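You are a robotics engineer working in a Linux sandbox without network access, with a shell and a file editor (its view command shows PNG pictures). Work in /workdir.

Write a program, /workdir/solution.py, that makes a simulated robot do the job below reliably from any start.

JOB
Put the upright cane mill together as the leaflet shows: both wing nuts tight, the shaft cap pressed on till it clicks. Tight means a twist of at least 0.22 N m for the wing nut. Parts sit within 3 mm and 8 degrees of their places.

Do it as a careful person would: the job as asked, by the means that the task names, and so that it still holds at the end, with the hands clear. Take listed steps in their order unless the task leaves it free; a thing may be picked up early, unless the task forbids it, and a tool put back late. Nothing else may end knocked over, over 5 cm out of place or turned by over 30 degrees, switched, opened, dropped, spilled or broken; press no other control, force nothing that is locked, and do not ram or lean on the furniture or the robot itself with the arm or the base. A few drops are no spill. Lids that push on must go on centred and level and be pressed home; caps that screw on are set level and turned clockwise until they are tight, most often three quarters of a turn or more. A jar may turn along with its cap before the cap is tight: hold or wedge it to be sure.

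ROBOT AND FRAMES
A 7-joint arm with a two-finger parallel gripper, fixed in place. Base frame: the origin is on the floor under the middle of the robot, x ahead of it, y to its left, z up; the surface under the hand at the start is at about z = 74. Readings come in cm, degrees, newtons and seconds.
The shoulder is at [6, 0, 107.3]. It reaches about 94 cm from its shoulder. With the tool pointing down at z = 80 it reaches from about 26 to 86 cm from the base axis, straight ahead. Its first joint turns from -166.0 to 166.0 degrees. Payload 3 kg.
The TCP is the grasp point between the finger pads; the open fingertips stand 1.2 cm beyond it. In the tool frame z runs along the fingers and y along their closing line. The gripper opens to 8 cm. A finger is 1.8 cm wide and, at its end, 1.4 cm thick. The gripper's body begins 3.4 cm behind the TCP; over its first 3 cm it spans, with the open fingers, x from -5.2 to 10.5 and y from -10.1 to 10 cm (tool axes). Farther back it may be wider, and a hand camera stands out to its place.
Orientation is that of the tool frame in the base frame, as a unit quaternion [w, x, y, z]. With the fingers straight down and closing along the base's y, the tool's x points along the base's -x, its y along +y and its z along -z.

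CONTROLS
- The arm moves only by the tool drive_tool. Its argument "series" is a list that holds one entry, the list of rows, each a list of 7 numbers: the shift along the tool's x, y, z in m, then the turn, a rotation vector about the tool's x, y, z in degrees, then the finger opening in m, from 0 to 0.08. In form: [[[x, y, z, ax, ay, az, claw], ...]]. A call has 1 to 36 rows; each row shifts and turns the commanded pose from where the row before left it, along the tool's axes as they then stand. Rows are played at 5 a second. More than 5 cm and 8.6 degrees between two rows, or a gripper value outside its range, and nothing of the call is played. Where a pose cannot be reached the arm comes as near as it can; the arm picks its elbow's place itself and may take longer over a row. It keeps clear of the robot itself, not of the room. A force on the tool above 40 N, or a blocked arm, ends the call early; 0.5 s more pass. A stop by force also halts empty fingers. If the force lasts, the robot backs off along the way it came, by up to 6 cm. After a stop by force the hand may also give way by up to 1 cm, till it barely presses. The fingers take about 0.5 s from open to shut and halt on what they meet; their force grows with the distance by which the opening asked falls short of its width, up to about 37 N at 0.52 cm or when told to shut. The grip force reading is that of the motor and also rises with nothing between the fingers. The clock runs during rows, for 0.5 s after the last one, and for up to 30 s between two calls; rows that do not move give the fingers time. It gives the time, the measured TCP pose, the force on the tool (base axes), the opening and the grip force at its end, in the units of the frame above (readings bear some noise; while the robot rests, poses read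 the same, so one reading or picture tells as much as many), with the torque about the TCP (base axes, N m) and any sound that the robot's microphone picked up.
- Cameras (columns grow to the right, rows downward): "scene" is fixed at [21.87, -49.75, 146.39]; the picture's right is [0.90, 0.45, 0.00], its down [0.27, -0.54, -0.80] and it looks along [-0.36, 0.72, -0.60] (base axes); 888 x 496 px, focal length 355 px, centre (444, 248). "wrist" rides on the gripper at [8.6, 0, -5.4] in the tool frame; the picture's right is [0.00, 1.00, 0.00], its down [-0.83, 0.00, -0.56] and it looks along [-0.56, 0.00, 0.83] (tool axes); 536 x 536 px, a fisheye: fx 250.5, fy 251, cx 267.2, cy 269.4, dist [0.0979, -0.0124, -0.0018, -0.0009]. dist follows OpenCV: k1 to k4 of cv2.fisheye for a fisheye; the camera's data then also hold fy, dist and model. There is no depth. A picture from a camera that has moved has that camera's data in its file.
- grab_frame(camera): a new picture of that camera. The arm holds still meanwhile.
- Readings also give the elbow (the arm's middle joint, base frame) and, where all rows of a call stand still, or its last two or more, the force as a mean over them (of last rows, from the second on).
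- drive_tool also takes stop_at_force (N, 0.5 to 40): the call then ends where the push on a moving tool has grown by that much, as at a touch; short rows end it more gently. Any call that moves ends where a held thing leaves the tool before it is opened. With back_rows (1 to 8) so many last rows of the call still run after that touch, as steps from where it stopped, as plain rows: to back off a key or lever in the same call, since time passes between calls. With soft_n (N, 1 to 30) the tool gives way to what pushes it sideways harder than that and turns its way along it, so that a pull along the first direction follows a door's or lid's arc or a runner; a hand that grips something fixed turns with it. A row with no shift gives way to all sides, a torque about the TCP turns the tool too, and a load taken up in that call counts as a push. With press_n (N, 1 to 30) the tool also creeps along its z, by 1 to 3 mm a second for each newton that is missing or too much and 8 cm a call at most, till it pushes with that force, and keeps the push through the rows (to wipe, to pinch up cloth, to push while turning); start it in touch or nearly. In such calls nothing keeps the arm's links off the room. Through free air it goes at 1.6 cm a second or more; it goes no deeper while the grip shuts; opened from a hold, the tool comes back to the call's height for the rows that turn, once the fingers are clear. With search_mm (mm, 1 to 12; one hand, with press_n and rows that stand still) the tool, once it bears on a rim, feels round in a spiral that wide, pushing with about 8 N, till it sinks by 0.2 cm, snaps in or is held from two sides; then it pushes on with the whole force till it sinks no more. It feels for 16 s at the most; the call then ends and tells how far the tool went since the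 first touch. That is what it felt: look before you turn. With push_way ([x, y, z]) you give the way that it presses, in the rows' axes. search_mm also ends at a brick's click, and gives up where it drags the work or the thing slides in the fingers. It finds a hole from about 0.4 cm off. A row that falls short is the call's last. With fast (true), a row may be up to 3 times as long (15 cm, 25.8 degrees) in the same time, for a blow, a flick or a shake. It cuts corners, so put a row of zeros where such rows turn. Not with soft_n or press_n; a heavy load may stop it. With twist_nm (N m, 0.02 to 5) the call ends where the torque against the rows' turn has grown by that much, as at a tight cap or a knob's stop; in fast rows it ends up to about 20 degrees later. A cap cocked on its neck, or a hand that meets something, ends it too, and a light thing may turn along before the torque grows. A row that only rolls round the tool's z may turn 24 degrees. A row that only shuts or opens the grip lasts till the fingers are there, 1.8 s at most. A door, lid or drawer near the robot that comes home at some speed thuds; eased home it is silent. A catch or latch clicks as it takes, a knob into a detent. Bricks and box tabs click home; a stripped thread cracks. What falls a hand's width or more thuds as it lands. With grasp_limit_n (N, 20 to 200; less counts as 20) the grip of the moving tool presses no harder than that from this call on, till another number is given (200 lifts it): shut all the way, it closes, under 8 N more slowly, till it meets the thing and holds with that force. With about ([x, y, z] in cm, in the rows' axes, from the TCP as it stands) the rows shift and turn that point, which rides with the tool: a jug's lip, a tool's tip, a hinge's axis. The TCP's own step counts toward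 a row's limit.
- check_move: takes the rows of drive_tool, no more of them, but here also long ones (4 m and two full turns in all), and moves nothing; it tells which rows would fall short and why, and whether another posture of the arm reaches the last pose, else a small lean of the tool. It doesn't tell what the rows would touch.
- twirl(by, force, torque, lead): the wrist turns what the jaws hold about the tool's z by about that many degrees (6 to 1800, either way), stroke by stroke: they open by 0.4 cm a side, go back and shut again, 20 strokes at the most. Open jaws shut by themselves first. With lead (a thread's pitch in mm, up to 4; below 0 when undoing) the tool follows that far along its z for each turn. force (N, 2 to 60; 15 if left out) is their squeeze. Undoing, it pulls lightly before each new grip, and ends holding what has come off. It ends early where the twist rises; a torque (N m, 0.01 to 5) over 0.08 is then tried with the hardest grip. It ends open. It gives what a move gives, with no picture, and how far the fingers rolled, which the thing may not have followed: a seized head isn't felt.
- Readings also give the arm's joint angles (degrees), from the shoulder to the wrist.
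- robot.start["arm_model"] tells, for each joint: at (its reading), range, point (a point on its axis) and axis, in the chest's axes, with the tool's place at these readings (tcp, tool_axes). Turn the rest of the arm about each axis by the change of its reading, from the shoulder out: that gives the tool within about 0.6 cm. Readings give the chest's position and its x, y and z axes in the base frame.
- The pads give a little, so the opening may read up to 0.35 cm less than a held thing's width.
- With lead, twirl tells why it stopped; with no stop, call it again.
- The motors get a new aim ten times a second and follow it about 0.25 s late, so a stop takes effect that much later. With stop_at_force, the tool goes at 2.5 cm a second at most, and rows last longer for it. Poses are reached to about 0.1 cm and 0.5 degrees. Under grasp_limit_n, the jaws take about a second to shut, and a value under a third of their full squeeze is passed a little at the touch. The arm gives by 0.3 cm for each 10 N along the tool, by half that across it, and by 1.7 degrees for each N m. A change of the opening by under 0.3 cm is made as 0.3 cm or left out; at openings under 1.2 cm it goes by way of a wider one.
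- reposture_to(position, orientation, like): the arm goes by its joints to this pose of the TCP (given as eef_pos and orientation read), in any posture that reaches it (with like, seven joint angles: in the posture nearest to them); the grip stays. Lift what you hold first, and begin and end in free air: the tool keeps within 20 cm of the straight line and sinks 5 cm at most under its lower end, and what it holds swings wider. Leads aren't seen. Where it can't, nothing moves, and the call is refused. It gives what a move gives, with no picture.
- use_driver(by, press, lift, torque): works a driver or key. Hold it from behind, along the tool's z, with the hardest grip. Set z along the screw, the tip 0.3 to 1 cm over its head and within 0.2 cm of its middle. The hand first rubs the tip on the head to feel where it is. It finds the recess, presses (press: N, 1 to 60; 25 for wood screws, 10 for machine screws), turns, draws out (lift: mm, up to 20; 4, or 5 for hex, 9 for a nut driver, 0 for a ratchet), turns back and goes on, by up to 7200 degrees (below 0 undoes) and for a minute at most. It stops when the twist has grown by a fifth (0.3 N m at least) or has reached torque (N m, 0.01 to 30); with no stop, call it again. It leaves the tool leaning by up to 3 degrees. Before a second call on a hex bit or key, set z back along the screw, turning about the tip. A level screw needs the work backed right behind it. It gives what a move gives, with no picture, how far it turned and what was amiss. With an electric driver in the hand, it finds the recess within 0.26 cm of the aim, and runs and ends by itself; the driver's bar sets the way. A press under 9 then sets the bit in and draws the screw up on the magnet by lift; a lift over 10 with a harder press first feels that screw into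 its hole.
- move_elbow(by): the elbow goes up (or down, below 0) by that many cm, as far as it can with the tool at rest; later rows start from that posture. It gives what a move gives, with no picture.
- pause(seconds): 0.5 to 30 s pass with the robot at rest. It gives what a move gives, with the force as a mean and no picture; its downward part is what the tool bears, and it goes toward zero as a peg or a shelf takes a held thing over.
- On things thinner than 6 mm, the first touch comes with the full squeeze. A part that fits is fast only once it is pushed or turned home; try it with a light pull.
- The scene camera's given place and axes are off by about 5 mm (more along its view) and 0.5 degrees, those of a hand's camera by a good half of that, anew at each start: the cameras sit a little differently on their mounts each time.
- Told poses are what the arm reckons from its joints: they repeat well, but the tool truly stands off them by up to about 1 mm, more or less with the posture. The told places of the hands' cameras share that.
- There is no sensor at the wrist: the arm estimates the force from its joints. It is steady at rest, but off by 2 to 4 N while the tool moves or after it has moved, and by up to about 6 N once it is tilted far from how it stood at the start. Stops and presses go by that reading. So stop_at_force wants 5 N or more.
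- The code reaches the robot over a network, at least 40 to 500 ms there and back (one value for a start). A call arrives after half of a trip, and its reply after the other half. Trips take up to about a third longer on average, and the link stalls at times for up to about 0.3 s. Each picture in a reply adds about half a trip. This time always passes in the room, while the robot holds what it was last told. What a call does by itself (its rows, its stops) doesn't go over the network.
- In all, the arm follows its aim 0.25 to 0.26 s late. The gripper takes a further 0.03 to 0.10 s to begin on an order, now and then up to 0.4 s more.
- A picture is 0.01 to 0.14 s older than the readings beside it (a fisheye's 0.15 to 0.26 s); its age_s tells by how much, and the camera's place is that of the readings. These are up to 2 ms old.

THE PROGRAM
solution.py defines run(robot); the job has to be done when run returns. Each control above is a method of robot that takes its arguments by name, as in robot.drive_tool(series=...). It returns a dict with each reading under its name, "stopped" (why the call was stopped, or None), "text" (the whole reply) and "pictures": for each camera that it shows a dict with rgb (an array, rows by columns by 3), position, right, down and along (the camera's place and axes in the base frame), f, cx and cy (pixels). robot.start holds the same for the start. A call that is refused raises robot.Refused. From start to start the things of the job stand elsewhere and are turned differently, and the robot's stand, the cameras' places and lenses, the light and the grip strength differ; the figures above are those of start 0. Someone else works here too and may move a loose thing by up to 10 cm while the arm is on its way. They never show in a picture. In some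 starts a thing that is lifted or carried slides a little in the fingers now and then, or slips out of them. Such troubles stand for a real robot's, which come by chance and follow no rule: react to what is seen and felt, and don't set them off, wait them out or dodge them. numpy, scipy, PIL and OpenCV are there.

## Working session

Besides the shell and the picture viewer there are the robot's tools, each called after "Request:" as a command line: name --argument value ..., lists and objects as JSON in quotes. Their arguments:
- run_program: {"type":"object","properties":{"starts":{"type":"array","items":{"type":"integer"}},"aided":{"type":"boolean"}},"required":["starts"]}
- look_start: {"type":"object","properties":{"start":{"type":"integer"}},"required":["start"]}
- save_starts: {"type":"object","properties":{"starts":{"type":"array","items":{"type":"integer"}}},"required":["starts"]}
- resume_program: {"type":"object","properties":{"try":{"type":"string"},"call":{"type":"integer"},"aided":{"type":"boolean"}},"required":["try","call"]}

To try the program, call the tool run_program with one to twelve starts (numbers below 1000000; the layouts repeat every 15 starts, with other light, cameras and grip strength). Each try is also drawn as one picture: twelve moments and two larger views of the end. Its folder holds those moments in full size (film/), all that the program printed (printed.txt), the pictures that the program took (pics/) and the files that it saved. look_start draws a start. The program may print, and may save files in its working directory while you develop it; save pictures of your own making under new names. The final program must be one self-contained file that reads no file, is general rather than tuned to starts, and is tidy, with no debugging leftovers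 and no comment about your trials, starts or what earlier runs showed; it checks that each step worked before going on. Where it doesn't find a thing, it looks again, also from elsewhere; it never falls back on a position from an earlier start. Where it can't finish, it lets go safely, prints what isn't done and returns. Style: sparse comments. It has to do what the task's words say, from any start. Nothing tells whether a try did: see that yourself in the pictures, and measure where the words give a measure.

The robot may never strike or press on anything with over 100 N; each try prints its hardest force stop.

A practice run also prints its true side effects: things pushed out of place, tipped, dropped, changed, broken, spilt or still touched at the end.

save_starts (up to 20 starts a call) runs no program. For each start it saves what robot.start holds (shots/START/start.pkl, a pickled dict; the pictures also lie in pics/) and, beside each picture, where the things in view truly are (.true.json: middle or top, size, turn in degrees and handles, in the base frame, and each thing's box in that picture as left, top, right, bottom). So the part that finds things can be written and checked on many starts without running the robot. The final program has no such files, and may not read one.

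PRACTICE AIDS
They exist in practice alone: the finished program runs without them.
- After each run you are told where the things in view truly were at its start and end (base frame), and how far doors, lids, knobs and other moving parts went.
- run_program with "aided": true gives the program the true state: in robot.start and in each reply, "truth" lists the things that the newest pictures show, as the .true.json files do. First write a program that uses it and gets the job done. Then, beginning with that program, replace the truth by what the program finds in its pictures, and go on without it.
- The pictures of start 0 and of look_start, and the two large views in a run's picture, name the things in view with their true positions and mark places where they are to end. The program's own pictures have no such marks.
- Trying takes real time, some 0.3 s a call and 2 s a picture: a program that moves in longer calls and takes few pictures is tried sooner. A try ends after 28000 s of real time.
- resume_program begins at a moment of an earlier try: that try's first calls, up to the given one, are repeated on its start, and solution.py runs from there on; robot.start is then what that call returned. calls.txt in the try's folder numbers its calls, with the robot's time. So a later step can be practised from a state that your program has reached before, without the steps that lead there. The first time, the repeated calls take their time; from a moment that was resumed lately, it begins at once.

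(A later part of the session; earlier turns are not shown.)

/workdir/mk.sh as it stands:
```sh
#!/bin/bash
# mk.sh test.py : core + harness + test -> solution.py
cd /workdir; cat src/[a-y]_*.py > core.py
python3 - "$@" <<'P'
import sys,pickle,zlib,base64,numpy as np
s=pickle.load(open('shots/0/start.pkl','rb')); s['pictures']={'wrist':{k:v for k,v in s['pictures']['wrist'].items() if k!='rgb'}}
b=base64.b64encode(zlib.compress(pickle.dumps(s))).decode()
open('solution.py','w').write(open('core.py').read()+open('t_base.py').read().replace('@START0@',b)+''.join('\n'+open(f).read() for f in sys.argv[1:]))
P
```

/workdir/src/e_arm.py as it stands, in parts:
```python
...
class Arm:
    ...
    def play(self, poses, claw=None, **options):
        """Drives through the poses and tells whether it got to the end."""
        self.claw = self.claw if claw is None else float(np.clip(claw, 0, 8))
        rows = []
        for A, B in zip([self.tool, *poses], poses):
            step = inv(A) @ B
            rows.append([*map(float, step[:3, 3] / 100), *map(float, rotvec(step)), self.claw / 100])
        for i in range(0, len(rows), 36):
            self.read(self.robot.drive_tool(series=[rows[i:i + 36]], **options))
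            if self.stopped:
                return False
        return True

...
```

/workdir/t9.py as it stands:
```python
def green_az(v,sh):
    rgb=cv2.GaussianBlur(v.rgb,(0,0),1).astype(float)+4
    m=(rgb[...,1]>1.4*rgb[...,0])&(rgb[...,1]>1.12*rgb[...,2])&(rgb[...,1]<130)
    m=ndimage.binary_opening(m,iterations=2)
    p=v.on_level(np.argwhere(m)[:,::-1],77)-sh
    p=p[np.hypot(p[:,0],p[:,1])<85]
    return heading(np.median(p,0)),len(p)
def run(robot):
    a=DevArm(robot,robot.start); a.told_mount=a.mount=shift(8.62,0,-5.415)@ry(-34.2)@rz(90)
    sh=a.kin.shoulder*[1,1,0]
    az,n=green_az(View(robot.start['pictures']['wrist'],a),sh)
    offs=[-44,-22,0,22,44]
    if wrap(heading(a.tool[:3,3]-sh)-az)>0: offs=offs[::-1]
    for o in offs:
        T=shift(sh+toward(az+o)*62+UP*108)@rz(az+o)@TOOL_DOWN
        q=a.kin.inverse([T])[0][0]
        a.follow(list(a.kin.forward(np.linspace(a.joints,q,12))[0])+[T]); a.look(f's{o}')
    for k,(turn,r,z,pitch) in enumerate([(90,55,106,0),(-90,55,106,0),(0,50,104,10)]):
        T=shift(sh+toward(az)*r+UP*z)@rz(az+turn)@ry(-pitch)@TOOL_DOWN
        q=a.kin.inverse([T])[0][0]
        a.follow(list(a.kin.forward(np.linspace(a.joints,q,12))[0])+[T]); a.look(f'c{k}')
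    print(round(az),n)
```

Request:
run_program --starts '[0,1,2,3,4,5,6,7]'

```text
start 0: the program ran to its end; ended at 29 s after 16 calls; force stops 0; side effects: none; picture: runs/023_start0/film.png
truly, at the start (base frame, cm): bronze bush middle [50.0, 19.4, 75.1], turned 155.0 degrees; bronze bush middle [54.4, 37.8, 75.1], turned -163.0 degrees; bronze bush middle [47.4, 36.8, 75.1], turned 148.0 degrees; bronze bush middle [63.4, 36.5, 75.1], turned -157.0 degrees; bronze bush middle [39.3, 23.9, 75.1], turned 60.0 degrees; bronze bush middle [61.7, 48.5, 75.1], turned -165.0 degrees; short roller middle [8.0, 56.7, 80.5], turned -68.0 degrees; black gear middle [79.6, 32.8, 75.1], turned 66.0 degrees; long drive roller middle [6.5, 85.0, 82.6], turned -46.0 degrees; black gear middle [53.7, 26.0, 75.1], turned -114.0 degrees; short roller middle [31.1, 82.5, 80.5], turned -112.0 degrees; black gear middle [69.0, 23.0, 75.1], turned 20.0 degrees; green bridge plate middle [35.0, 37.8, 74.7], turned -46.0 degrees; red crank middle [10.2, 66.2, 81.4], turned -45.0 degrees; wing nut middle [46.5, 64.8, 74.7], turned -139.0 degrees; wing nut middle [58.9, 18.0, 74.7], turned -138.0 degrees
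truly, at the end (base frame, cm): bronze bush middle [50.0, 19.4, 75.1], turned 155.0 degrees; bronze bush middle [54.4, 37.8, 75.1], turned -163.0 degrees; bronze bush middle [47.4, 36.8, 75.1], turned 148.0 degrees; bronze bush middle [63.4, 36.5, 75.1], turned -157.0 degrees; bronze bush middle [39.3, 23.9, 75.1], turned 60.0 degrees; bronze bush middle [61.7, 48.5, 75.1], turned -165.0 degrees; short roller middle [8.0, 56.7, 80.5], turned -68.0 degrees; black gear middle [79.6, 32.8, 75.1], turned 66.0 degrees; long drive roller middle [6.5, 85.0, 82.6], turned -46.0 degrees; black gear middle [53.7, 26.0, 75.1], turned -114.0 degrees; short roller middle [31.1, 82.5, 80.5], turned -112.0 degrees; black gear middle [69.0, 23.0, 75.1], turned 20.0 degrees; green bridge plate middle [35.0, 37.8, 74.7], turned -46.0 degrees; red crank middle [10.2, 66.2, 81.4], turned -45.0 degrees; wing nut middle [46.5, 64.8, 74.7], turned -139.0 degrees; wing nut middle [58.9, 18.0, 74.7], turned -138.0 degrees
57 12237

start 1: the program ran to its end; ended at 28 s after 16 calls; force stops 0; side effects: none; picture: runs/023_start1/film.png
truly, at the start (base frame, cm): bronze bush middle [53.1, 11.3, 75.1], turned -94.0 degrees; bronze bush middle [65.9, 19.0, 75.1], turned -31.0 degrees; bronze bush middle [76.7, 27.5, 75.1], turned 42.0 degrees; bronze bush middle [65.6, 29.5, 75.1], turned 146.0 degrees; bronze bush middle [61.2, 1.8, 75.1], turned -109.0 degrees; bronze bush middle [47.4, 56.5, 75.1], turned -4.0 degrees; short roller middle [38.9, 62.0, 80.5], turned 64.0 degrees; black gear middle [56.6, 34.8, 75.1], turned 62.0 degrees; long drive roller middle [38.2, 77.7, 76.4], turned -39.0 degrees; black gear middle [72.5, 7.1, 75.1], turned 77.0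 degrees; short roller middle [10.8, 48.8, 80.5], turned -90.0 degrees; black gear middle [64.1, 40.0, 75.1], turned -38.0 degrees; green bridge plate middle [33.3, 31.3, 74.7], turned 127.0 degrees; red crank middle [13.6, 62.1, 81.4], turned -39.0 degrees; wing nut middle [52.9, 25.7, 74.7], turned 69.0 degrees; wing nut middle [60.3, 25.0, 74.7], turned -62.0 degrees
truly, at the end (base frame, cm): bronze bush middle [53.1, 11.3, 75.1], turned -94.0 degrees; bronze bush middle [65.9, 19.0, 75.1], turned -31.0 degrees; bronze bush middle [76.7, 27.5, 75.1], turned 42.0 degrees; bronze bush middle [65.6, 29.5, 75.1], turned 146.0 degrees; bronze bush middle [61.2, 1.8, 75.1], turned -109.0 degrees; bronze bush middle [47.4, 56.5, 75.1], turned -4.0 degrees; short roller middle [38.9, 62.0, 80.5], turned 64.0 degrees; black gear middle [56.6, 34.8, 75.1], turned 62.0 degrees; long drive roller middle [38.2, 77.7, 76.4], turned -39.0 degrees; black gear middle [72.5, 7.1, 75.1], turned 77.0 degrees; short roller middle [10.8, 48.8, 80.5], turned -90.0 degrees; black gear middle [64.1, 40.0, 75.1], turned -38.0 degrees; green bridge plate middle [33.3, 31.3, 74.7], turned 127.0 degrees; red crank middle [13.6, 62.1, 81.4], turned -39.0 degrees; wing nut middle [52.9, 25.7, 74.7], turned 69.0 degrees; wing nut middle [60.3, 25.0, 74.7], turned -62.0 degrees
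41 3929

start 2: the program ran to its end; ended at 32 s after 16 calls; force stops 0; side effects: none; picture: runs/023_start2/film.png
truly, at the start (base frame, cm): bronze bush middle [52.2, -52.2, 75.1], turned -150.0 degrees; bronze bush middle [55.0, -24.3, 75.1], turned 143.0 degrees; bronze bush middle [38.9, -74.3, 75.1], turned 35.0 degrees; bronze bush middle [34.7, -49.0, 75.1], turned 22.0 degrees; bronze bush middle [15.1, -55.7, 75.1], turned -94.0 degrees; bronze bush middle [23.3, -52.4, 75.1], turned 0.0 degrees; short roller middle [86.2, -26.9, 80.5], turned 59.0 degrees; black gear middle [40.5, -42.3, 75.1], turned 115.0 degrees; long drive roller middle [80.0, -32.8, 76.4], turned 16.0 degrees; black gear middle [69.1, -40.6, 75.1], turned -59.0 degrees; short roller middle [63.8, -0.5, 80.5], turned -127.0 degrees; black gear middle [35.8, -61.9, 75.1], turned 144.0 degrees; green bridge plate middle [40.3, -27.2, 74.7], turned -130.0 degrees; red crank middle [74.7, -2.6, 81.4], turned -136.0 degrees; wing nut middle [53.6, -59.1, 74.7], turned -137.0 degrees; wing nut middle [50.5, -70.1, 74.7], turned -138.0 degrees
truly, at the end (base frame, cm): bronze bush middle [52.2, -52.2, 75.1], turned -150.0 degrees; bronze bush middle [55.0, -24.3, 75.1], turned 143.0 degrees; bronze bush middle [38.9, -74.3, 75.1], turned 35.0 degrees; bronze bush middle [34.7, -49.0, 75.1], turned 22.0 degrees; bronze bush middle [15.1, -55.7, 75.1], turned -94.0 degrees; bronze bush middle [23.3, -52.4, 75.1], turned 0.0 degrees; short roller middle [86.2, -26.9, 80.5], turned 59.0 degrees; black gear middle [40.5, -42.3, 75.1], turned 115.0 degrees; long drive roller middle [80.0, -32.8, 76.4], turned 16.0 degrees; black gear middle [69.1, -40.6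, 75.1], turned -59.0 degrees; short roller middle [63.8, -0.5, 80.5], turned -127.0 degrees; black gear middle [35.8, -61.9, 75.1], turned 144.0 degrees; green bridge plate middle [40.3, -27.2, 74.7], turned -130.0 degrees; red crank middle [74.7, -2.6, 81.4], turned -136.0 degrees; wing nut middle [53.6, -59.1, 74.7], turned -137.0 degrees; wing nut middle [50.5, -70.1, 74.7], turned -138.0 degrees
-34 6874

start 3: the program crashed; ended at 0 s after 1 calls; force stops 0; side effects: none; picture: runs/023_start3/film.png
truly, at the start (base frame, cm): bronze bush middle [43.8, 18.6, 75.1], turned 163.0 degrees; bronze bush middle [50.8, 9.7, 75.1], turned -57.0 degrees; bronze bush middle [50.0, 0.8, 75.1], turned 18.0 degrees; bronze bush middle [48.6, 44.2, 75.1], turned -47.0 degrees; bronze bush middle [67.1, 17.5, 75.1], turned 12.0 degrees; bronze bush middle [59.1, 12.1, 75.1], turned 156.0 degrees; short roller middle [47.9, 54.2, 80.5], turned 1.0 degrees; black gear middle [71.1, -1.3, 75.1], turned 125.0 degrees; long drive roller middle [27.5, 47.7, 82.7], turned -168.0 degrees; black gear middle [66.0, 33.2, 75.1], turned -2.0 degrees; short roller middle [33.3, 59.0, 80.5], turned 162.0 degrees; black gear middle [75.0, 12.2, 75.1], turned 133.0 degrees; green bridge plate middle [26.2, 27.4, 74.7], turned -48.0 degrees; red crank middle [10.2, 52.0, 81.4], turned -45.0 degrees; wing nut middle [76.6, 29.7, 74.7], turned 117.0 degrees; wing nut middle [62.0, 1.0, 74.7], turned 69.0 degrees
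truly, at the end (base frame, cm): bronze bush middle [43.8, 18.6, 75.1], turned 163.0 degrees; bronze bush middle [50.8, 9.7, 75.1], turned -57.0 degrees; bronze bush middle [50.0, 0.8, 75.1], turned 18.0 degrees; bronze bush middle [48.6, 44.2, 75.1], turned -47.0 degrees; bronze bush middle [67.1, 17.5, 75.1], turned 12.0 degrees; bronze bush middle [59.1, 12.1, 75.1], turned 156.0 degrees; short roller middle [47.9, 54.2, 80.5], turned 1.0 degrees; black gear middle [71.1, -1.3, 75.1], turned 125.0 degrees; long drive roller middle [27.5, 47.7, 82.7], turned -168.0 degrees; black gear middle [66.0, 33.2, 75.1], turned -2.0 degrees; short roller middle [33.3, 59.0, 80.5], turned 162.0 degrees; black gear middle [75.0, 12.2, 75.1], turned 133.0 degrees; green bridge plate middle [26.2, 27.4, 74.7], turned -48.0 degrees; red crank middle [10.2, 52.0, 81.4], turned -45.0 degrees; wing nut middle [76.6, 29.7, 74.7], turned 117.0 degrees; wing nut middle [62.0, 1.0, 74.7], turned 69.0 degrees
Traceback (most recent call last):
  File "solution.py", line 1017, in run
    a.follow(list(a.kin.forward(np.linspace(a.joints,q,12))[0])+[T]); a.look(f's{o}')
    ~~~~~~~~^^^^^^^^^^^^^^^^^^^^^^^^^^^^^^^^^^^^^^^^^^^^^^^^^^^^^^^^
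  File "solution.py", line 740, in follow
    return self.play(poses + [path[-1]] * rest, **options)
           ~~~~~~~~~^^^^^^^^^^^^^^^^^^^^^^^^^^^^^^^^^^^^^^
  File "solution.py", line 716, in play
    self.read(self.robot.drive_tool(series=[rows[i:i + 36]], **options))
              ~~~~~~~~~~~~~~~~~~~~~^^^^^^^^^^^^^^^^^^^^^^^^^^^^^^^^^^^^
Refused: 0.0801 is not a number from 0 to 0.08

start 4: the program ran to its end; ended at 37 s after 16 calls; force stops 0; side effects: none; picture: runs/023_start4/film.png
truly, at the start (base frame, cm): bronze bush middle [65.2, 3.0, 75.1], turned -153.0 degrees; bronze bush middle [54.2, 18.1, 75.1], turned 114.0 degrees; bronze bush middle [56.6, 28.2, 75.1], turned 100.0 degrees; bronze bush middle [41.4, 26.4, 75.1], turned -58.0 degrees; bronze bush middle [69.5, 10.0, 75.1], turned -84.0 degrees; bronze bush middle [61.0, 9.7, 75.1], turned 24.0 degrees; short roller middle [15.3, 83.8, 80.5], turned -156.0 degrees; black gear middle [42.9, 15.1, 75.1], turned 128.0 degrees; long drive roller middle [58.9, 48.4, 82.6], turned 111.0 degrees; black gear middle [79.0, 16.3, 75.1], turned -113.0 degrees; short roller middle [32.9, 80.5, 80.5], turned 114.0 degrees; black gear middle [64.5, 20.5, 75.1], turned -7.0 degrees; green bridge plate middle [26.0, 31.9, 74.7], turned -40.0 degrees; red crank middle [6.1, 55.6, 81.4], turned -40.0 degrees; wing nut middle [75.4, 23.2, 74.7], turned -2.0 degrees; wing nut middle [33.6, 38.4, 74.7], turned 108.0 degrees
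truly, at the end (base frame, cm): bronze bush middle [65.2, 3.0, 75.1], turned -153.0 degrees; bronze bush middle [54.2, 18.1, 75.1], turned 114.0 degrees; bronze bush middle [56.6, 28.2, 75.1], turned 100.0 degrees; bronze bush middle [41.4, 26.4, 75.1], turned -58.0 degrees; bronze bush middle [69.5, 10.0, 75.1], turned -84.0 degrees; bronze bush middle [61.0, 9.7, 75.1], turned 24.0 degrees; short roller middle [15.3, 83.8, 80.5], turned -156.0 degrees; black gear middle [42.9, 15.1, 75.1], turned 128.0 degrees; long drive roller middle [58.9, 48.4, 82.6], turned 111.0 degrees; black gear middle [79.0, 16.3, 75.1], turned -113.0 degrees; short roller middle [32.9, 80.5, 80.5], turned 114.0 degrees; black gear middle [64.5, 20.5, 75.1], turned -7.0 degrees; green bridge plate middle [26.0, 31.9, 74.7], turned -40.0 degrees; red crank middle [6.1, 55.6, 81.4], turned -40.0 degrees; wing nut middle [75.4, 23.2, 74.7], turned -2.0 degrees; wing nut middle [33.6, 38.4, 74.7], turned 108.0 degrees
54 13312

start 5: the program ran to its end; ended at 31 s after 16 calls; force stops 0; side effects: none; picture: runs/023_start5/film.png
truly, at the start (base frame, cm): bronze bush middle [49.1, 44.5, 75.1], turned -68.0 degrees; bronze bush middle [59.8, 44.5, 75.1], turned 72.0 degrees; bronze bush middle [64.8, 26.9, 75.1], turned -158.0 degrees; bronze bush middle [45.1, 23.0, 75.1], turned 177.0 degrees; bronze bush middle [55.1, 36.1, 75.1], turned -40.0 degrees; bronze bush middle [43.1, 30.8, 75.1], turned -54.0 degrees; short roller middle [17.3, 58.1, 80.5], turned -133.0 degrees; black gear middle [67.3, 49.0, 75.1], turned 42.0 degrees; long drive roller middle [-8.8, 65.6, 82.6], turned 138.0 degrees; black gear middle [52.7, 17.4, 75.1], turned -153.0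 degrees; short roller middle [20.6, 80.1, 80.5], turned 103.0 degrees; black gear middle [48.6, 56.6, 75.1], turned 170.0 degrees; green bridge plate middle [18.1, 43.4, 74.7], turned -41.0 degrees; red crank middle [-0.4, 69.7, 81.4], turned -45.0 degrees; wing nut middle [35.5, 31.9, 74.7], turned -36.0 degrees; wing nut middle [35.3, 22.2, 74.7], turned 126.0 degrees
truly, at the end (base frame, cm): bronze bush middle [49.1, 44.5, 75.1], turned -68.0 degrees; bronze bush middle [59.8, 44.5, 75.1], turned 72.0 degrees; bronze bush middle [64.8, 26.9, 75.1], turned -158.0 degrees; bronze bush middle [45.1, 23.0, 75.1], turned 177.0 degrees; bronze bush middle [55.1, 36.1, 75.1], turned -40.0 degrees; bronze bush middle [43.1, 30.8, 75.1], turned -54.0 degrees; short roller middle [17.3, 58.1, 80.5], turned -133.0 degrees; black gear middle [67.3, 49.0, 75.1], turned 42.0 degrees; long drive roller middle [-8.8, 65.6, 82.6], turned 138.0 degrees; black gear middle [52.7, 17.4, 75.1], turned -153.0 degrees; short roller middle [20.6, 80.1, 80.5], turned 103.0 degrees; black gear middle [48.6, 56.6, 75.1], turned 170.0 degrees; green bridge plate middle [18.1, 43.4, 74.7], turned -41.0 degrees; red crank middle [-0.4, 69.7, 81.4], turned -45.0 degrees; wing nut middle [35.5, 31.9, 74.7], turned -36.0 degrees; wing nut middle [35.3, 22.2, 74.7], turned 126.0 degrees
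69 12075

start 6: the program ran to its end; ended at 28 s after 16 calls; force stops 0; side effects: none; picture: runs/023_start6/film.png
truly, at the start (base frame, cm): bronze bush middle [55.0, 12.5, 75.1], turned 154.0 degrees; bronze bush middle [57.3, 29.2, 75.1], turned -178.0 degrees; bronze bush middle [53.9, 38.3, 75.1], turned -165.0 degrees; bronze bush middle [46.3, 17.2, 75.1], turned 99.0 degrees; bronze bush middle [50.1, 8.2, 75.1], turned 131.0 degrees; bronze bush middle [47.9, 29.9, 75.1], turned 156.0 degrees; short roller middle [29.8, 78.1, 80.5], turned -11.0 degrees; black gear middle [36.7, 36.7, 75.1], turned 26.0 degrees; long drive roller middle [29.2, 67.8, 82.6], turned -51.0 degrees; black gear middle [62.0, 6.3, 75.1], turned 171.0 degrees; short roller middle [16.7, 84.0, 80.5], turned 99.0 degrees; black gear middle [78.5, 26.7, 75.1], turned 43.0 degrees; green bridge plate middle [26.7, 33.8, 74.7], turned -39.0 degrees; red crank middle [3.5, 55.7, 81.4], turned -40.0 degrees; wing nut middle [61.9, 50.0, 74.7], turned 71.0 degrees; wing nut middle [65.4, 36.1, 74.7], turned -44.0 degrees
truly, at the end (base frame, cm): bronze bush middle [55.0, 12.5, 75.1], turned 154.0 degrees; bronze bush middle [57.3, 29.2, 75.1], turned -178.0 degrees; bronze bush middle [53.9, 38.3, 75.1], turned -165.0 degrees; bronze bush middle [46.3, 17.2, 75.1], turned 99.0 degrees; bronze bush middle [50.1, 8.2, 75.1], turned 131.0 degrees; bronze bush middle [47.9, 29.9, 75.1], turned 156.0 degrees; short roller middle [29.8, 78.1, 80.5], turned -11.0 degrees; black gear middle [36.7, 36.7, 75.1], turned 26.0 degrees; long drive roller middle [29.2, 67.8, 82.6], turned -51.0 degrees; black gear middle [62.0, 6.3, 75.1], turned 171.0 degrees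; short roller middle [16.7, 84.0, 80.5], turned 99.0 degrees; black gear middle [78.5, 26.7, 75.1], turned 43.0 degrees; green bridge plate middle [26.7, 33.8, 74.7], turned -39.0 degrees; red crank middle [3.5, 55.7, 81.4], turned -40.0 degrees; wing nut middle [61.9, 50.0, 74.7], turned 71.0 degrees; wing nut middle [65.4, 36.1, 74.7], turned -44.0 degrees
58 9574

start 7: the program ran to its end; ended at 28 s after 16 calls; force stops 0; side effects: none; picture: runs/023_start7/film.png
truly, at the start (base frame, cm): bronze bush middle [37.7, -12.4, 75.1], turned 85.0 degrees; bronze bush middle [55.0, -35.2, 75.1], turned -15.0 degrees; bronze bush middle [62.3, -27.5, 75.1], turned 110.0 degrees; bronze bush middle [45.7, 0.3, 75.1], turned -78.0 degrees; bronze bush middle [50.7, 10.0, 75.1], turned 8.0 degrees; bronze bush middle [71.8, -30.3, 75.1], turned -9.0 degrees; short roller middle [47.3, 18.6, 80.5], turned -17.0 degrees; black gear middle [50.1, -10.4, 75.1], turned -119.0 degrees; long drive roller middle [66.6, 58.4, 82.6], turned -65.0 degrees; black gear middle [69.8, -14.6, 75.1], turned 104.0 degrees; short roller middle [67.9, 50.9, 76.4], turned -89.0 degrees; black gear middle [38.0, -5.2, 75.1], turned -60.0 degrees; green bridge plate middle [37.5, 15.8, 74.7], turned -84.0 degrees; red crank middle [42.1, 47.1, 81.4], turned -89.0 degrees; wing nut middle [34.9, -19.0, 74.7], turned -172.0 degrees; wing nut middle [63.4, -3.3, 74.7], turned 164.0 degrees
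truly, at the end (base frame, cm): bronze bush middle [37.7, -12.4, 75.1], turned 85.0 degrees; bronze bush middle [55.0, -35.2, 75.1], turned -15.0 degrees; bronze bush middle [62.3, -27.5, 75.1], turned 110.0 degrees; bronze bush middle [45.7, 0.3, 75.1], turned -78.0 degrees; bronze bush middle [50.7, 10.0, 75.1], turned 8.0 degrees; bronze bush middle [71.8, -30.3, 75.1], turned -9.0 degrees; short roller middle [47.3, 18.6, 80.5], turned -17.0 degrees; black gear middle [50.1, -10.4, 75.1], turned -119.0 degrees; long drive roller middle [66.6, 58.4, 82.6], turned -65.0 degrees; black gear middle [69.8, -14.6, 75.1], turned 104.0 degrees; short roller middle [67.9, 50.9, 76.4], turned -89.0 degrees; black gear middle [38.0, -5.2, 75.1], turned -60.0 degrees; green bridge plate middle [37.5, 15.8, 74.7], turned -84.0 degrees; red crank middle [42.1, 47.1, 81.4], turned -89.0 degrees; wing nut middle [34.9, -19.0, 74.7], turned -172.0 degrees; wing nut middle [63.4, -3.3, 74.7], turned 164.0 degrees
14 6229
```

```bash
cd /workdir && sed -i 's/self.claw = self.claw if claw is None else float(np.clip(claw, 0, 8))/self.claw = float(np.clip(self.claw if claw is None else claw, 0, 8))/' src/e_arm.py && ./mk.sh t9.py
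```

```text
(no output)
```

Request:
run_program --starts '[3,8,9,10,11,12,13,14]'

```text
start 3: the program ran to its end; ended at 33 s after 16 calls; force stops 0; side effects: none; picture: runs/024_start3/film.png
truly, at the start (base frame, cm): bronze bush middle [43.8, 18.6, 75.1], turned 163.0 degrees; bronze bush middle [50.8, 9.7, 75.1], turned -57.0 degrees; bronze bush middle [50.0, 0.8, 75.1], turned 18.0 degrees; bronze bush middle [48.6, 44.2, 75.1], turned -47.0 degrees; bronze bush middle [67.1, 17.5, 75.1], turned 12.0 degrees; bronze bush middle [59.1, 12.1, 75.1], turned 156.0 degrees; short roller middle [47.9, 54.2, 80.5], turned 1.0 degrees; black gear middle [71.1, -1.3, 75.1], turned 125.0 degrees; long drive roller middle [27.5, 47.7, 82.7], turned -168.0 degrees; black gear middle [66.0, 33.2, 75.1], turned -2.0 degrees; short roller middle [33.3, 59.0, 80.5], turned 162.0 degrees; black gear middle [75.0, 12.2, 75.1], turned 133.0 degrees; green bridge plate middle [26.2, 27.4, 74.7], turned -48.0 degrees; red crank middle [10.2, 52.0, 81.4], turned -45.0 degrees; wing nut middle [76.6, 29.7, 74.7], turned 117.0 degrees; wing nut middle [62.0, 1.0, 74.7], turned 69.0 degrees
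truly, at the end (base frame, cm): bronze bush middle [43.8, 18.6, 75.1], turned 163.0 degrees; bronze bush middle [50.8, 9.7, 75.1], turned -57.0 degrees; bronze bush middle [50.0, 0.8, 75.1], turned 18.0 degrees; bronze bush middle [48.6, 44.2, 75.1], turned -47.0 degrees; bronze bush middle [67.1, 17.5, 75.1], turned 12.0 degrees; bronze bush middle [59.1, 12.1, 75.1], turned 156.0 degrees; short roller middle [47.9, 54.2, 80.5], turned 1.0 degrees; black gear middle [71.1, -1.3, 75.1], turned 125.0 degrees; long drive roller middle [27.5, 47.7, 82.7], turned -168.0 degrees; black gear middle [66.0, 33.2, 75.1], turned -2.0 degrees; short roller middle [33.3, 59.0, 80.5], turned 162.0 degrees; black gear middle [75.0, 12.2, 75.1], turned 133.0 degrees; green bridge plate middle [26.2, 27.4, 74.7], turned -48.0 degrees; red crank middle [10.2, 52.0, 81.4], turned -45.0 degrees; wing nut middle [76.6, 29.7, 74.7], turned 117.0 degrees; wing nut middle [62.0, 1.0, 74.7], turned 69.0 degrees
48 5417

start 8: the program ran to its end; ended at 32 s after 16 calls; force stops 0; side effects: none; picture: runs/024_start8/film.png
truly, at the start (base frame, cm): bronze bush middle [40.8, 0.5, 75.1], turned 173.0 degrees; bronze bush middle [41.1, -23.4, 75.1], turned -28.0 degrees; bronze bush middle [74.6, -26.3, 75.1], turned 12.0 degrees; bronze bush middle [48.1, -33.1, 75.1], turned 124.0 degrees; bronze bush middle [48.8, -19.1, 75.1], turned -122.0 degrees; bronze bush middle [58.1, -14.8, 75.1], turned 180.0 degrees; short roller middle [76.3, 34.1, 80.5], turned -68.0 degrees; black gear middle [49.0, -11.0, 75.1], turned -146.0 degrees; long drive roller middle [39.6, 19.0, 82.6], turned -111.0 degrees; black gear middle [68.3, -4.9, 75.1], turned -19.0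 degrees; short roller middle [72.6, 19.9, 80.5], turned -12.0 degrees; black gear middle [59.1, -6.5, 75.1], turned -126.0 degrees; green bridge plate middle [48.6, 8.9, 74.7], turned 91.0 degrees; red crank middle [45.7, 46.2, 81.4], turned -93.0 degrees; wing nut middle [68.7, 10.0, 74.7], turned 7.0 degrees; wing nut middle [79.2, -11.4, 74.7], turned -87.0 degrees
truly, at the end (base frame, cm): bronze bush middle [40.8, 0.5, 75.1], turned 173.0 degrees; bronze bush middle [41.1, -23.4, 75.1], turned -28.0 degrees; bronze bush middle [74.6, -26.3, 75.1], turned 12.0 degrees; bronze bush middle [48.1, -33.1, 75.1], turned 124.0 degrees; bronze bush middle [48.8, -19.1, 75.1], turned -122.0 degrees; bronze bush middle [58.1, -14.8, 75.1], turned 180.0 degrees; short roller middle [76.3, 34.1, 80.5], turned -68.0 degrees; black gear middle [49.0, -11.0, 75.1], turned -146.0 degrees; long drive roller middle [39.6, 19.0, 82.6], turned -111.0 degrees; black gear middle [68.3, -4.9, 75.1], turned -19.0 degrees; short roller middle [72.6, 19.9, 80.5], turned -12.0 degrees; black gear middle [59.1, -6.5, 75.1], turned -126.0 degrees; green bridge plate middle [48.6, 8.9, 74.7], turned 91.0 degrees; red crank middle [45.7, 46.2, 81.4], turned -93.0 degrees; wing nut middle [68.7, 10.0, 74.7], turned 7.0 degrees; wing nut middle [79.2, -11.4, 74.7], turned -87.0 degrees
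13 13206

start 9: the program ran to its end; ended at 35 s after 16 calls; force stops 0; side effects: none; picture: runs/024_start9/film.png
truly, at the start (base frame, cm): bronze bush middle [64.8, -5.7, 75.1], turned -107.0 degrees; bronze bush middle [70.9, 0.8, 75.1], turned -43.0 degrees; bronze bush middle [50.2, -8.2, 75.1], turned 5.0 degrees; bronze bush middle [58.7, -21.1, 75.1], turned 86.0 degrees; bronze bush middle [71.7, -15.4, 75.1], turned 75.0 degrees; bronze bush middle [79.5, 22.9, 75.1], turned -125.0 degrees; short roller middle [85.5, 33.7, 80.5], turned -56.0 degrees; black gear middle [57.8, -13.2, 75.1], turned 59.0 degrees; long drive roller middle [50.2, 47.0, 82.6], turned -138.0 degrees; black gear middle [71.6, -7.1, 75.1], turned 10.0 degrees; short roller middle [60.7, 29.9, 80.5], turned 2.0 degrees; black gear middle [81.1, -9.8, 75.1], turned -74.0 degrees; green bridge plate middle [50.9, 19.4, 74.7], turned -87.0 degrees; red crank middle [62.6, 52.8, 81.4], turned -74.0 degrees; wing nut middle [73.8, -23.5, 74.7], turned 46.0 degrees; wing nut middle [87.5, -20.0, 74.7], turned -100.0 degrees
truly, at the end (base frame, cm): bronze bush middle [64.8, -5.7, 75.1], turned -107.0 degrees; bronze bush middle [70.9, 0.8, 75.1], turned -43.0 degrees; bronze bush middle [50.2, -8.2, 75.1], turned 5.0 degrees; bronze bush middle [58.7, -21.1, 75.1], turned 86.0 degrees; bronze bush middle [71.7, -15.4, 75.1], turned 75.0 degrees; bronze bush middle [79.5, 22.9, 75.1], turned -125.0 degrees; short roller middle [85.5, 33.7, 80.5], turned -56.0 degrees; black gear middle [57.8, -13.2, 75.1], turned 59.0 degrees; long drive roller middle [50.2, 47.0, 82.6], turned -138.0 degrees; black gear middle [71.6, -7.1, 75.1], turned 10.0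 degrees; short roller middle [60.7, 29.9, 80.5], turned 2.0 degrees; black gear middle [81.1, -9.8, 75.1], turned -74.0 degrees; green bridge plate middle [50.9, 19.4, 74.7], turned -87.0 degrees; red crank middle [62.6, 52.8, 81.4], turned -74.0 degrees; wing nut middle [73.8, -23.5, 74.7], turned 46.0 degrees; wing nut middle [87.5, -20.0, 74.7], turned -100.0 degrees
15 8218

start 10: the program ran to its end; ended at 35 s after 16 calls; force stops 0; side effects: none; picture: runs/024_start10/film.png
truly, at the start (base frame, cm): bronze bush middle [51.8, 24.5, 75.1], turned 110.0 degrees; bronze bush middle [47.1, 16.5, 75.1], turned -125.0 degrees; bronze bush middle [60.7, 9.3, 75.1], turned -138.0 degrees; bronze bush middle [51.9, 3.9, 75.1], turned 18.0 degrees; bronze bush middle [60.6, 47.0, 75.1], turned 105.0 degrees; bronze bush middle [60.3, 16.9, 75.1], turned 98.0 degrees; short roller middle [29.6, 72.2, 80.5], turned -81.0 degrees; black gear middle [80.0, 36.6, 75.1], turned 142.0 degrees; long drive roller middle [19.8, 42.0, 82.6], turned -137.0 degrees; black gear middle [57.9, 28.2, 75.1], turned -59.0 degrees; short roller middle [27.3, 77.0, 76.4], turned 125.0 degrees; black gear middle [68.2, 13.3, 75.1], turned -114.0 degrees; green bridge plate middle [33.3, 31.0, 74.7], turned 107.0 degrees; red crank middle [10.1, 56.9, 81.4], turned -53.0 degrees; wing nut middle [86.2, 24.6, 74.7], turned -84.0 degrees; wing nut middle [75.2, 9.9, 74.7], turned -172.0 degrees
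truly, at the end (base frame, cm): bronze bush middle [51.8, 24.5, 75.1], turned 110.0 degrees; bronze bush middle [47.1, 16.5, 75.1], turned -125.0 degrees; bronze bush middle [60.7, 9.3, 75.1], turned -138.0 degrees; bronze bush middle [51.9, 3.9, 75.1], turned 18.0 degrees; bronze bush middle [60.6, 47.0, 75.1], turned 105.0 degrees; bronze bush middle [60.3, 16.9, 75.1], turned 98.0 degrees; short roller middle [29.6, 72.2, 80.5], turned -81.0 degrees; black gear middle [80.0, 36.6, 75.1], turned 142.0 degrees; long drive roller middle [19.8, 42.0, 82.6], turned -137.0 degrees; black gear middle [57.9, 28.2, 75.1], turned -59.0 degrees; short roller middle [27.3, 77.0, 76.4], turned 125.0 degrees; black gear middle [68.2, 13.3, 75.1], turned -114.0 degrees; green bridge plate middle [33.3, 31.0, 74.7], turned 107.0 degrees; red crank middle [10.1, 56.9, 81.4], turned -53.0 degrees; wing nut middle [86.2, 24.6, 74.7], turned -84.0 degrees; wing nut middle [75.2, 9.9, 74.7], turned -172.0 degrees
51 11251

start 11: the program ran to its end; ended at 31 s after 16 calls; force stops 0; side effects: none; picture: runs/024_start11/film.png
truly, at the start (base frame, cm): bronze bush middle [29.4, 26.6, 75.1], turned 1.0 degrees; bronze bush middle [53.2, 8.6, 75.1], turned 63.0 degrees; bronze bush middle [40.3, 21.0, 75.1], turned 111.0 degrees; bronze bush middle [50.4, 48.2, 75.1], turned 116.0 degrees; bronze bush middle [59.4, 48.3, 75.1], turned 179.0 degrees; bronze bush middle [69.6, 13.4, 75.1], turned -73.0 degrees; short roller middle [2.9, 56.0, 80.5], turned -49.0 degrees; black gear middle [52.8, 27.5, 75.1], turned -113.0 degrees; long drive roller middle [11.7, 46.4, 82.6], turned 102.0 degrees; black gear middle [84.1, 22.0, 75.1], turned 163.0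 degrees; short roller middle [34.6, 68.3, 80.5], turned 151.0 degrees; black gear middle [59.4, 19.2, 75.1], turned 74.0 degrees; green bridge plate middle [30.0, 37.1, 74.7], turned 143.0 degrees; red crank middle [10.2, 59.1, 81.4], turned -45.0 degrees; wing nut middle [69.4, 27.3, 74.7], turned -106.0 degrees; wing nut middle [85.0, 32.9, 74.7], turned 164.0 degrees
truly, at the end (base frame, cm): bronze bush middle [29.4, 26.6, 75.1], turned 1.0 degrees; bronze bush middle [53.2, 8.6, 75.1], turned 63.0 degrees; bronze bush middle [40.3, 21.0, 75.1], turned 111.0 degrees; bronze bush middle [50.4, 48.2, 75.1], turned 116.0 degrees; bronze bush middle [59.4, 48.3, 75.1], turned 179.0 degrees; bronze bush middle [69.6, 13.4, 75.1], turned -73.0 degrees; short roller middle [2.9, 56.0, 80.5], turned -49.0 degrees; black gear middle [52.8, 27.5, 75.1], turned -113.0 degrees; long drive roller middle [11.7, 46.4, 82.6], turned 102.0 degrees; black gear middle [84.1, 22.0, 75.1], turned 163.0 degrees; short roller middle [34.6, 68.3, 80.5], turned 151.0 degrees; black gear middle [59.4, 19.2, 75.1], turned 74.0 degrees; green bridge plate middle [30.0, 37.1, 74.7], turned 143.0 degrees; red crank middle [10.2, 59.1, 81.4], turned -45.0 degrees; wing nut middle [69.4, 27.3, 74.7], turned -106.0 degrees; wing nut middle [85.0, 32.9, 74.7], turned 164.0 degrees
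55 7061

start 12: the program ran to its end; ended at 30 s after 16 calls; force stops 0; side effects: none; picture: runs/024_start12/film.png
truly, at the start (base frame, cm): bronze bush middle [57.0, 48.3, 75.1], turned 43.0 degrees; bronze bush middle [65.9, 45.3, 75.1], turned 86.0 degrees; bronze bush middle [38.6, 21.1, 75.1], turned -125.0 degrees; bronze bush middle [48.0, 11.1, 75.1], turned -38.0 degrees; bronze bush middle [56.2, 36.7, 75.1], turned 71.0 degrees; bronze bush middle [52.1, 18.1, 75.1], turned -72.0 degrees; short roller middle [32.6, 67.6, 80.5], turned -12.0 degrees; black gear middle [43.5, 60.3, 75.1], turned -79.0 degrees; long drive roller middle [25.0, 82.0, 82.6], turned 43.0 degrees; black gear middle [45.4, 27.8, 75.1], turned -57.0 degrees; short roller middle [0.1, 57.7, 80.5], turned 75.0 degrees; black gear middle [63.6, 18.6, 75.1], turned -32.0 degrees; green bridge plate middle [24.9, 38.2, 74.7], turned -32.0 degrees; red crank middle [3.5, 68.5, 81.4], turned -48.0 degrees; wing nut middle [66.2, 33.3, 74.7], turned 126.0 degrees; wing nut middle [52.0, 51.9, 74.7], turned -1.0 degrees
truly, at the end (base frame, cm): bronze bush middle [57.0, 48.3, 75.1], turned 43.0 degrees; bronze bush middle [65.9, 45.3, 75.1], turned 86.0 degrees; bronze bush middle [38.6, 21.1, 75.1], turned -125.0 degrees; bronze bush middle [48.0, 11.1, 75.1], turned -38.0 degrees; bronze bush middle [56.2, 36.7, 75.1], turned 71.0 degrees; bronze bush middle [52.1, 18.1, 75.1], turned -72.0 degrees; short roller middle [32.6, 67.6, 80.5], turned -12.0 degrees; black gear middle [43.5, 60.3, 75.1], turned -79.0 degrees; long drive roller middle [25.0, 82.0, 82.6], turned 43.0 degrees; black gear middle [45.4, 27.8, 75.1], turned -57.0 degrees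; short roller middle [0.1, 57.7, 80.5], turned 75.0 degrees; black gear middle [63.6, 18.6, 75.1], turned -32.0 degrees; green bridge plate middle [24.9, 38.2, 74.7], turned -32.0 degrees; red crank middle [3.5, 68.5, 81.4], turned -48.0 degrees; wing nut middle [66.2, 33.3, 74.7], turned 126.0 degrees; wing nut middle [52.0, 51.9, 74.7], turned -1.0 degrees
59 9907

start 13: the program ran to its end; ended at 35 s after 16 calls; force stops 0; side effects: none; picture: runs/024_start13/film.png
truly, at the start (base frame, cm): bronze bush middle [52.1, -16.2, 75.1], turned -73.0 degrees; bronze bush middle [51.2, -23.6, 75.1], turned -102.0 degrees; bronze bush middle [45.9, -14.5, 75.1], turned 96.0 degrees; bronze bush middle [40.7, -11.4, 75.1], turned 24.0 degrees; bronze bush middle [67.9, -18.8, 75.1], turned -134.0 degrees; bronze bush middle [60.0, -19.1, 75.1], turned 136.0 degrees; short roller middle [69.2, 60.3, 80.5], turned -112.0 degrees; black gear middle [80.2, -19.2, 75.1], turned 131.0 degrees; long drive roller middle [78.1, 15.2, 79.5], turned -112.0 degrees; black gear middle [69.6, -11.9, 75.1], turned -178.0 degrees; short roller middle [69.8, 51.2, 80.5], turned 69.0 degrees; black gear middle [52.0, -1.5, 75.1], turned 47.0 degrees; green bridge plate middle [44.3, 19.3, 74.7], turned -115.0 degrees; red crank middle [47.2, 47.2, 81.4], turned -86.0 degrees; wing nut middle [62.0, -3.5, 74.7], turned -88.0 degrees; wing nut middle [40.8, -24.5, 74.7], turned 82.0 degrees
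truly, at the end (base frame, cm): bronze bush middle [52.1, -16.2, 75.1], turned -73.0 degrees; bronze bush middle [51.2, -23.6, 75.1], turned -102.0 degrees; bronze bush middle [45.9, -14.5, 75.1], turned 96.0 degrees; bronze bush middle [40.7, -11.4, 75.1], turned 24.0 degrees; bronze bush middle [67.9, -18.8, 75.1], turned -134.0 degrees; bronze bush middle [60.0, -19.1, 75.1], turned 136.0 degrees; short roller middle [69.2, 60.3, 80.5], turned -112.0 degrees; black gear middle [80.2, -19.2, 75.1], turned 131.0 degrees; long drive roller middle [78.1, 15.2, 79.5], turned -112.0 degrees; black gear middle [69.6, -11.9, 75.1], turned -178.0 degrees; short roller middle [69.8, 51.2, 80.5], turned 69.0 degrees; black gear middle [52.0, -1.5, 75.1], turned 47.0 degrees; green bridge plate middle [44.3, 19.3, 74.7], turned -115.0 degrees; red crank middle [47.2, 47.2, 81.4], turned -86.0 degrees; wing nut middle [62.0, -3.5, 74.7], turned -88.0 degrees; wing nut middle [40.8, -24.5, 74.7], turned 82.0 degrees
17 4957

start 14: the program ran to its end; ended at 29 s after 16 calls; force stops 0; side effects: none; picture: runs/024_start14/film.png
truly, at the start (base frame, cm): bronze bush middle [57.8, 6.8, 75.1], turned 27.0 degrees; bronze bush middle [48.3, 13.2, 75.1], turned -58.0 degrees; bronze bush middle [58.1, 39.8, 75.1], turned -31.0 degrees; bronze bush middle [60.9, 13.3, 75.1], turned 11.0 degrees; bronze bush middle [37.4, 22.2, 75.1], turned -97.0 degrees; bronze bush middle [76.8, 25.4, 75.1], turned 170.0 degrees; short roller middle [28.1, 41.5, 80.5], turned -17.0 degrees; black gear middle [61.2, 46.7, 75.1], turned -146.0 degrees; long drive roller middle [29.1, 56.7, 82.8], turned 169.0 degrees; black gear middle [59.8, 25.5, 75.1],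 turned 62.0 degrees; short roller middle [27.6, 81.9, 80.5], turned 123.0 degrees; black gear middle [85.5, 28.6, 75.1], turned -173.0 degrees; green bridge plate middle [9.8, 48.4, 74.7], turned 134.0 degrees; red crank middle [10.2, 59.1, 81.4], turned -45.0 degrees; wing nut middle [49.2, 58.8, 74.7], turned -178.0 degrees; wing nut middle [70.3, 19.9, 74.7], turned 67.0 degrees
truly, at the end (base frame, cm): bronze bush middle [57.8, 6.8, 75.1], turned 27.0 degrees; bronze bush middle [48.3, 13.2, 75.1], turned -58.0 degrees; bronze bush middle [58.1, 39.8, 75.1], turned -31.0 degrees; bronze bush middle [60.9, 13.3, 75.1], turned 11.0 degrees; bronze bush middle [37.4, 22.2, 75.1], turned -97.0 degrees; bronze bush middle [76.8, 25.4, 75.1], turned 170.0 degrees; short roller middle [28.1, 41.5, 80.5], turned -17.0 degrees; black gear middle [61.2, 46.7, 75.1], turned -146.0 degrees; long drive roller middle [29.1, 56.7, 82.8], turned 169.0 degrees; black gear middle [59.8, 25.5, 75.1], turned 62.0 degrees; short roller middle [27.6, 81.9, 80.5], turned 123.0 degrees; black gear middle [85.5, 28.6, 75.1], turned -173.0 degrees; green bridge plate middle [9.8, 48.4, 74.7], turned 134.0 degrees; red crank middle [10.2, 59.1, 81.4], turned -45.0 degrees; wing nut middle [49.2, 58.8, 74.7], turned -178.0 degrees; wing nut middle [70.3, 19.9, 74.7], turned 67.0 degrees
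46 4533
```

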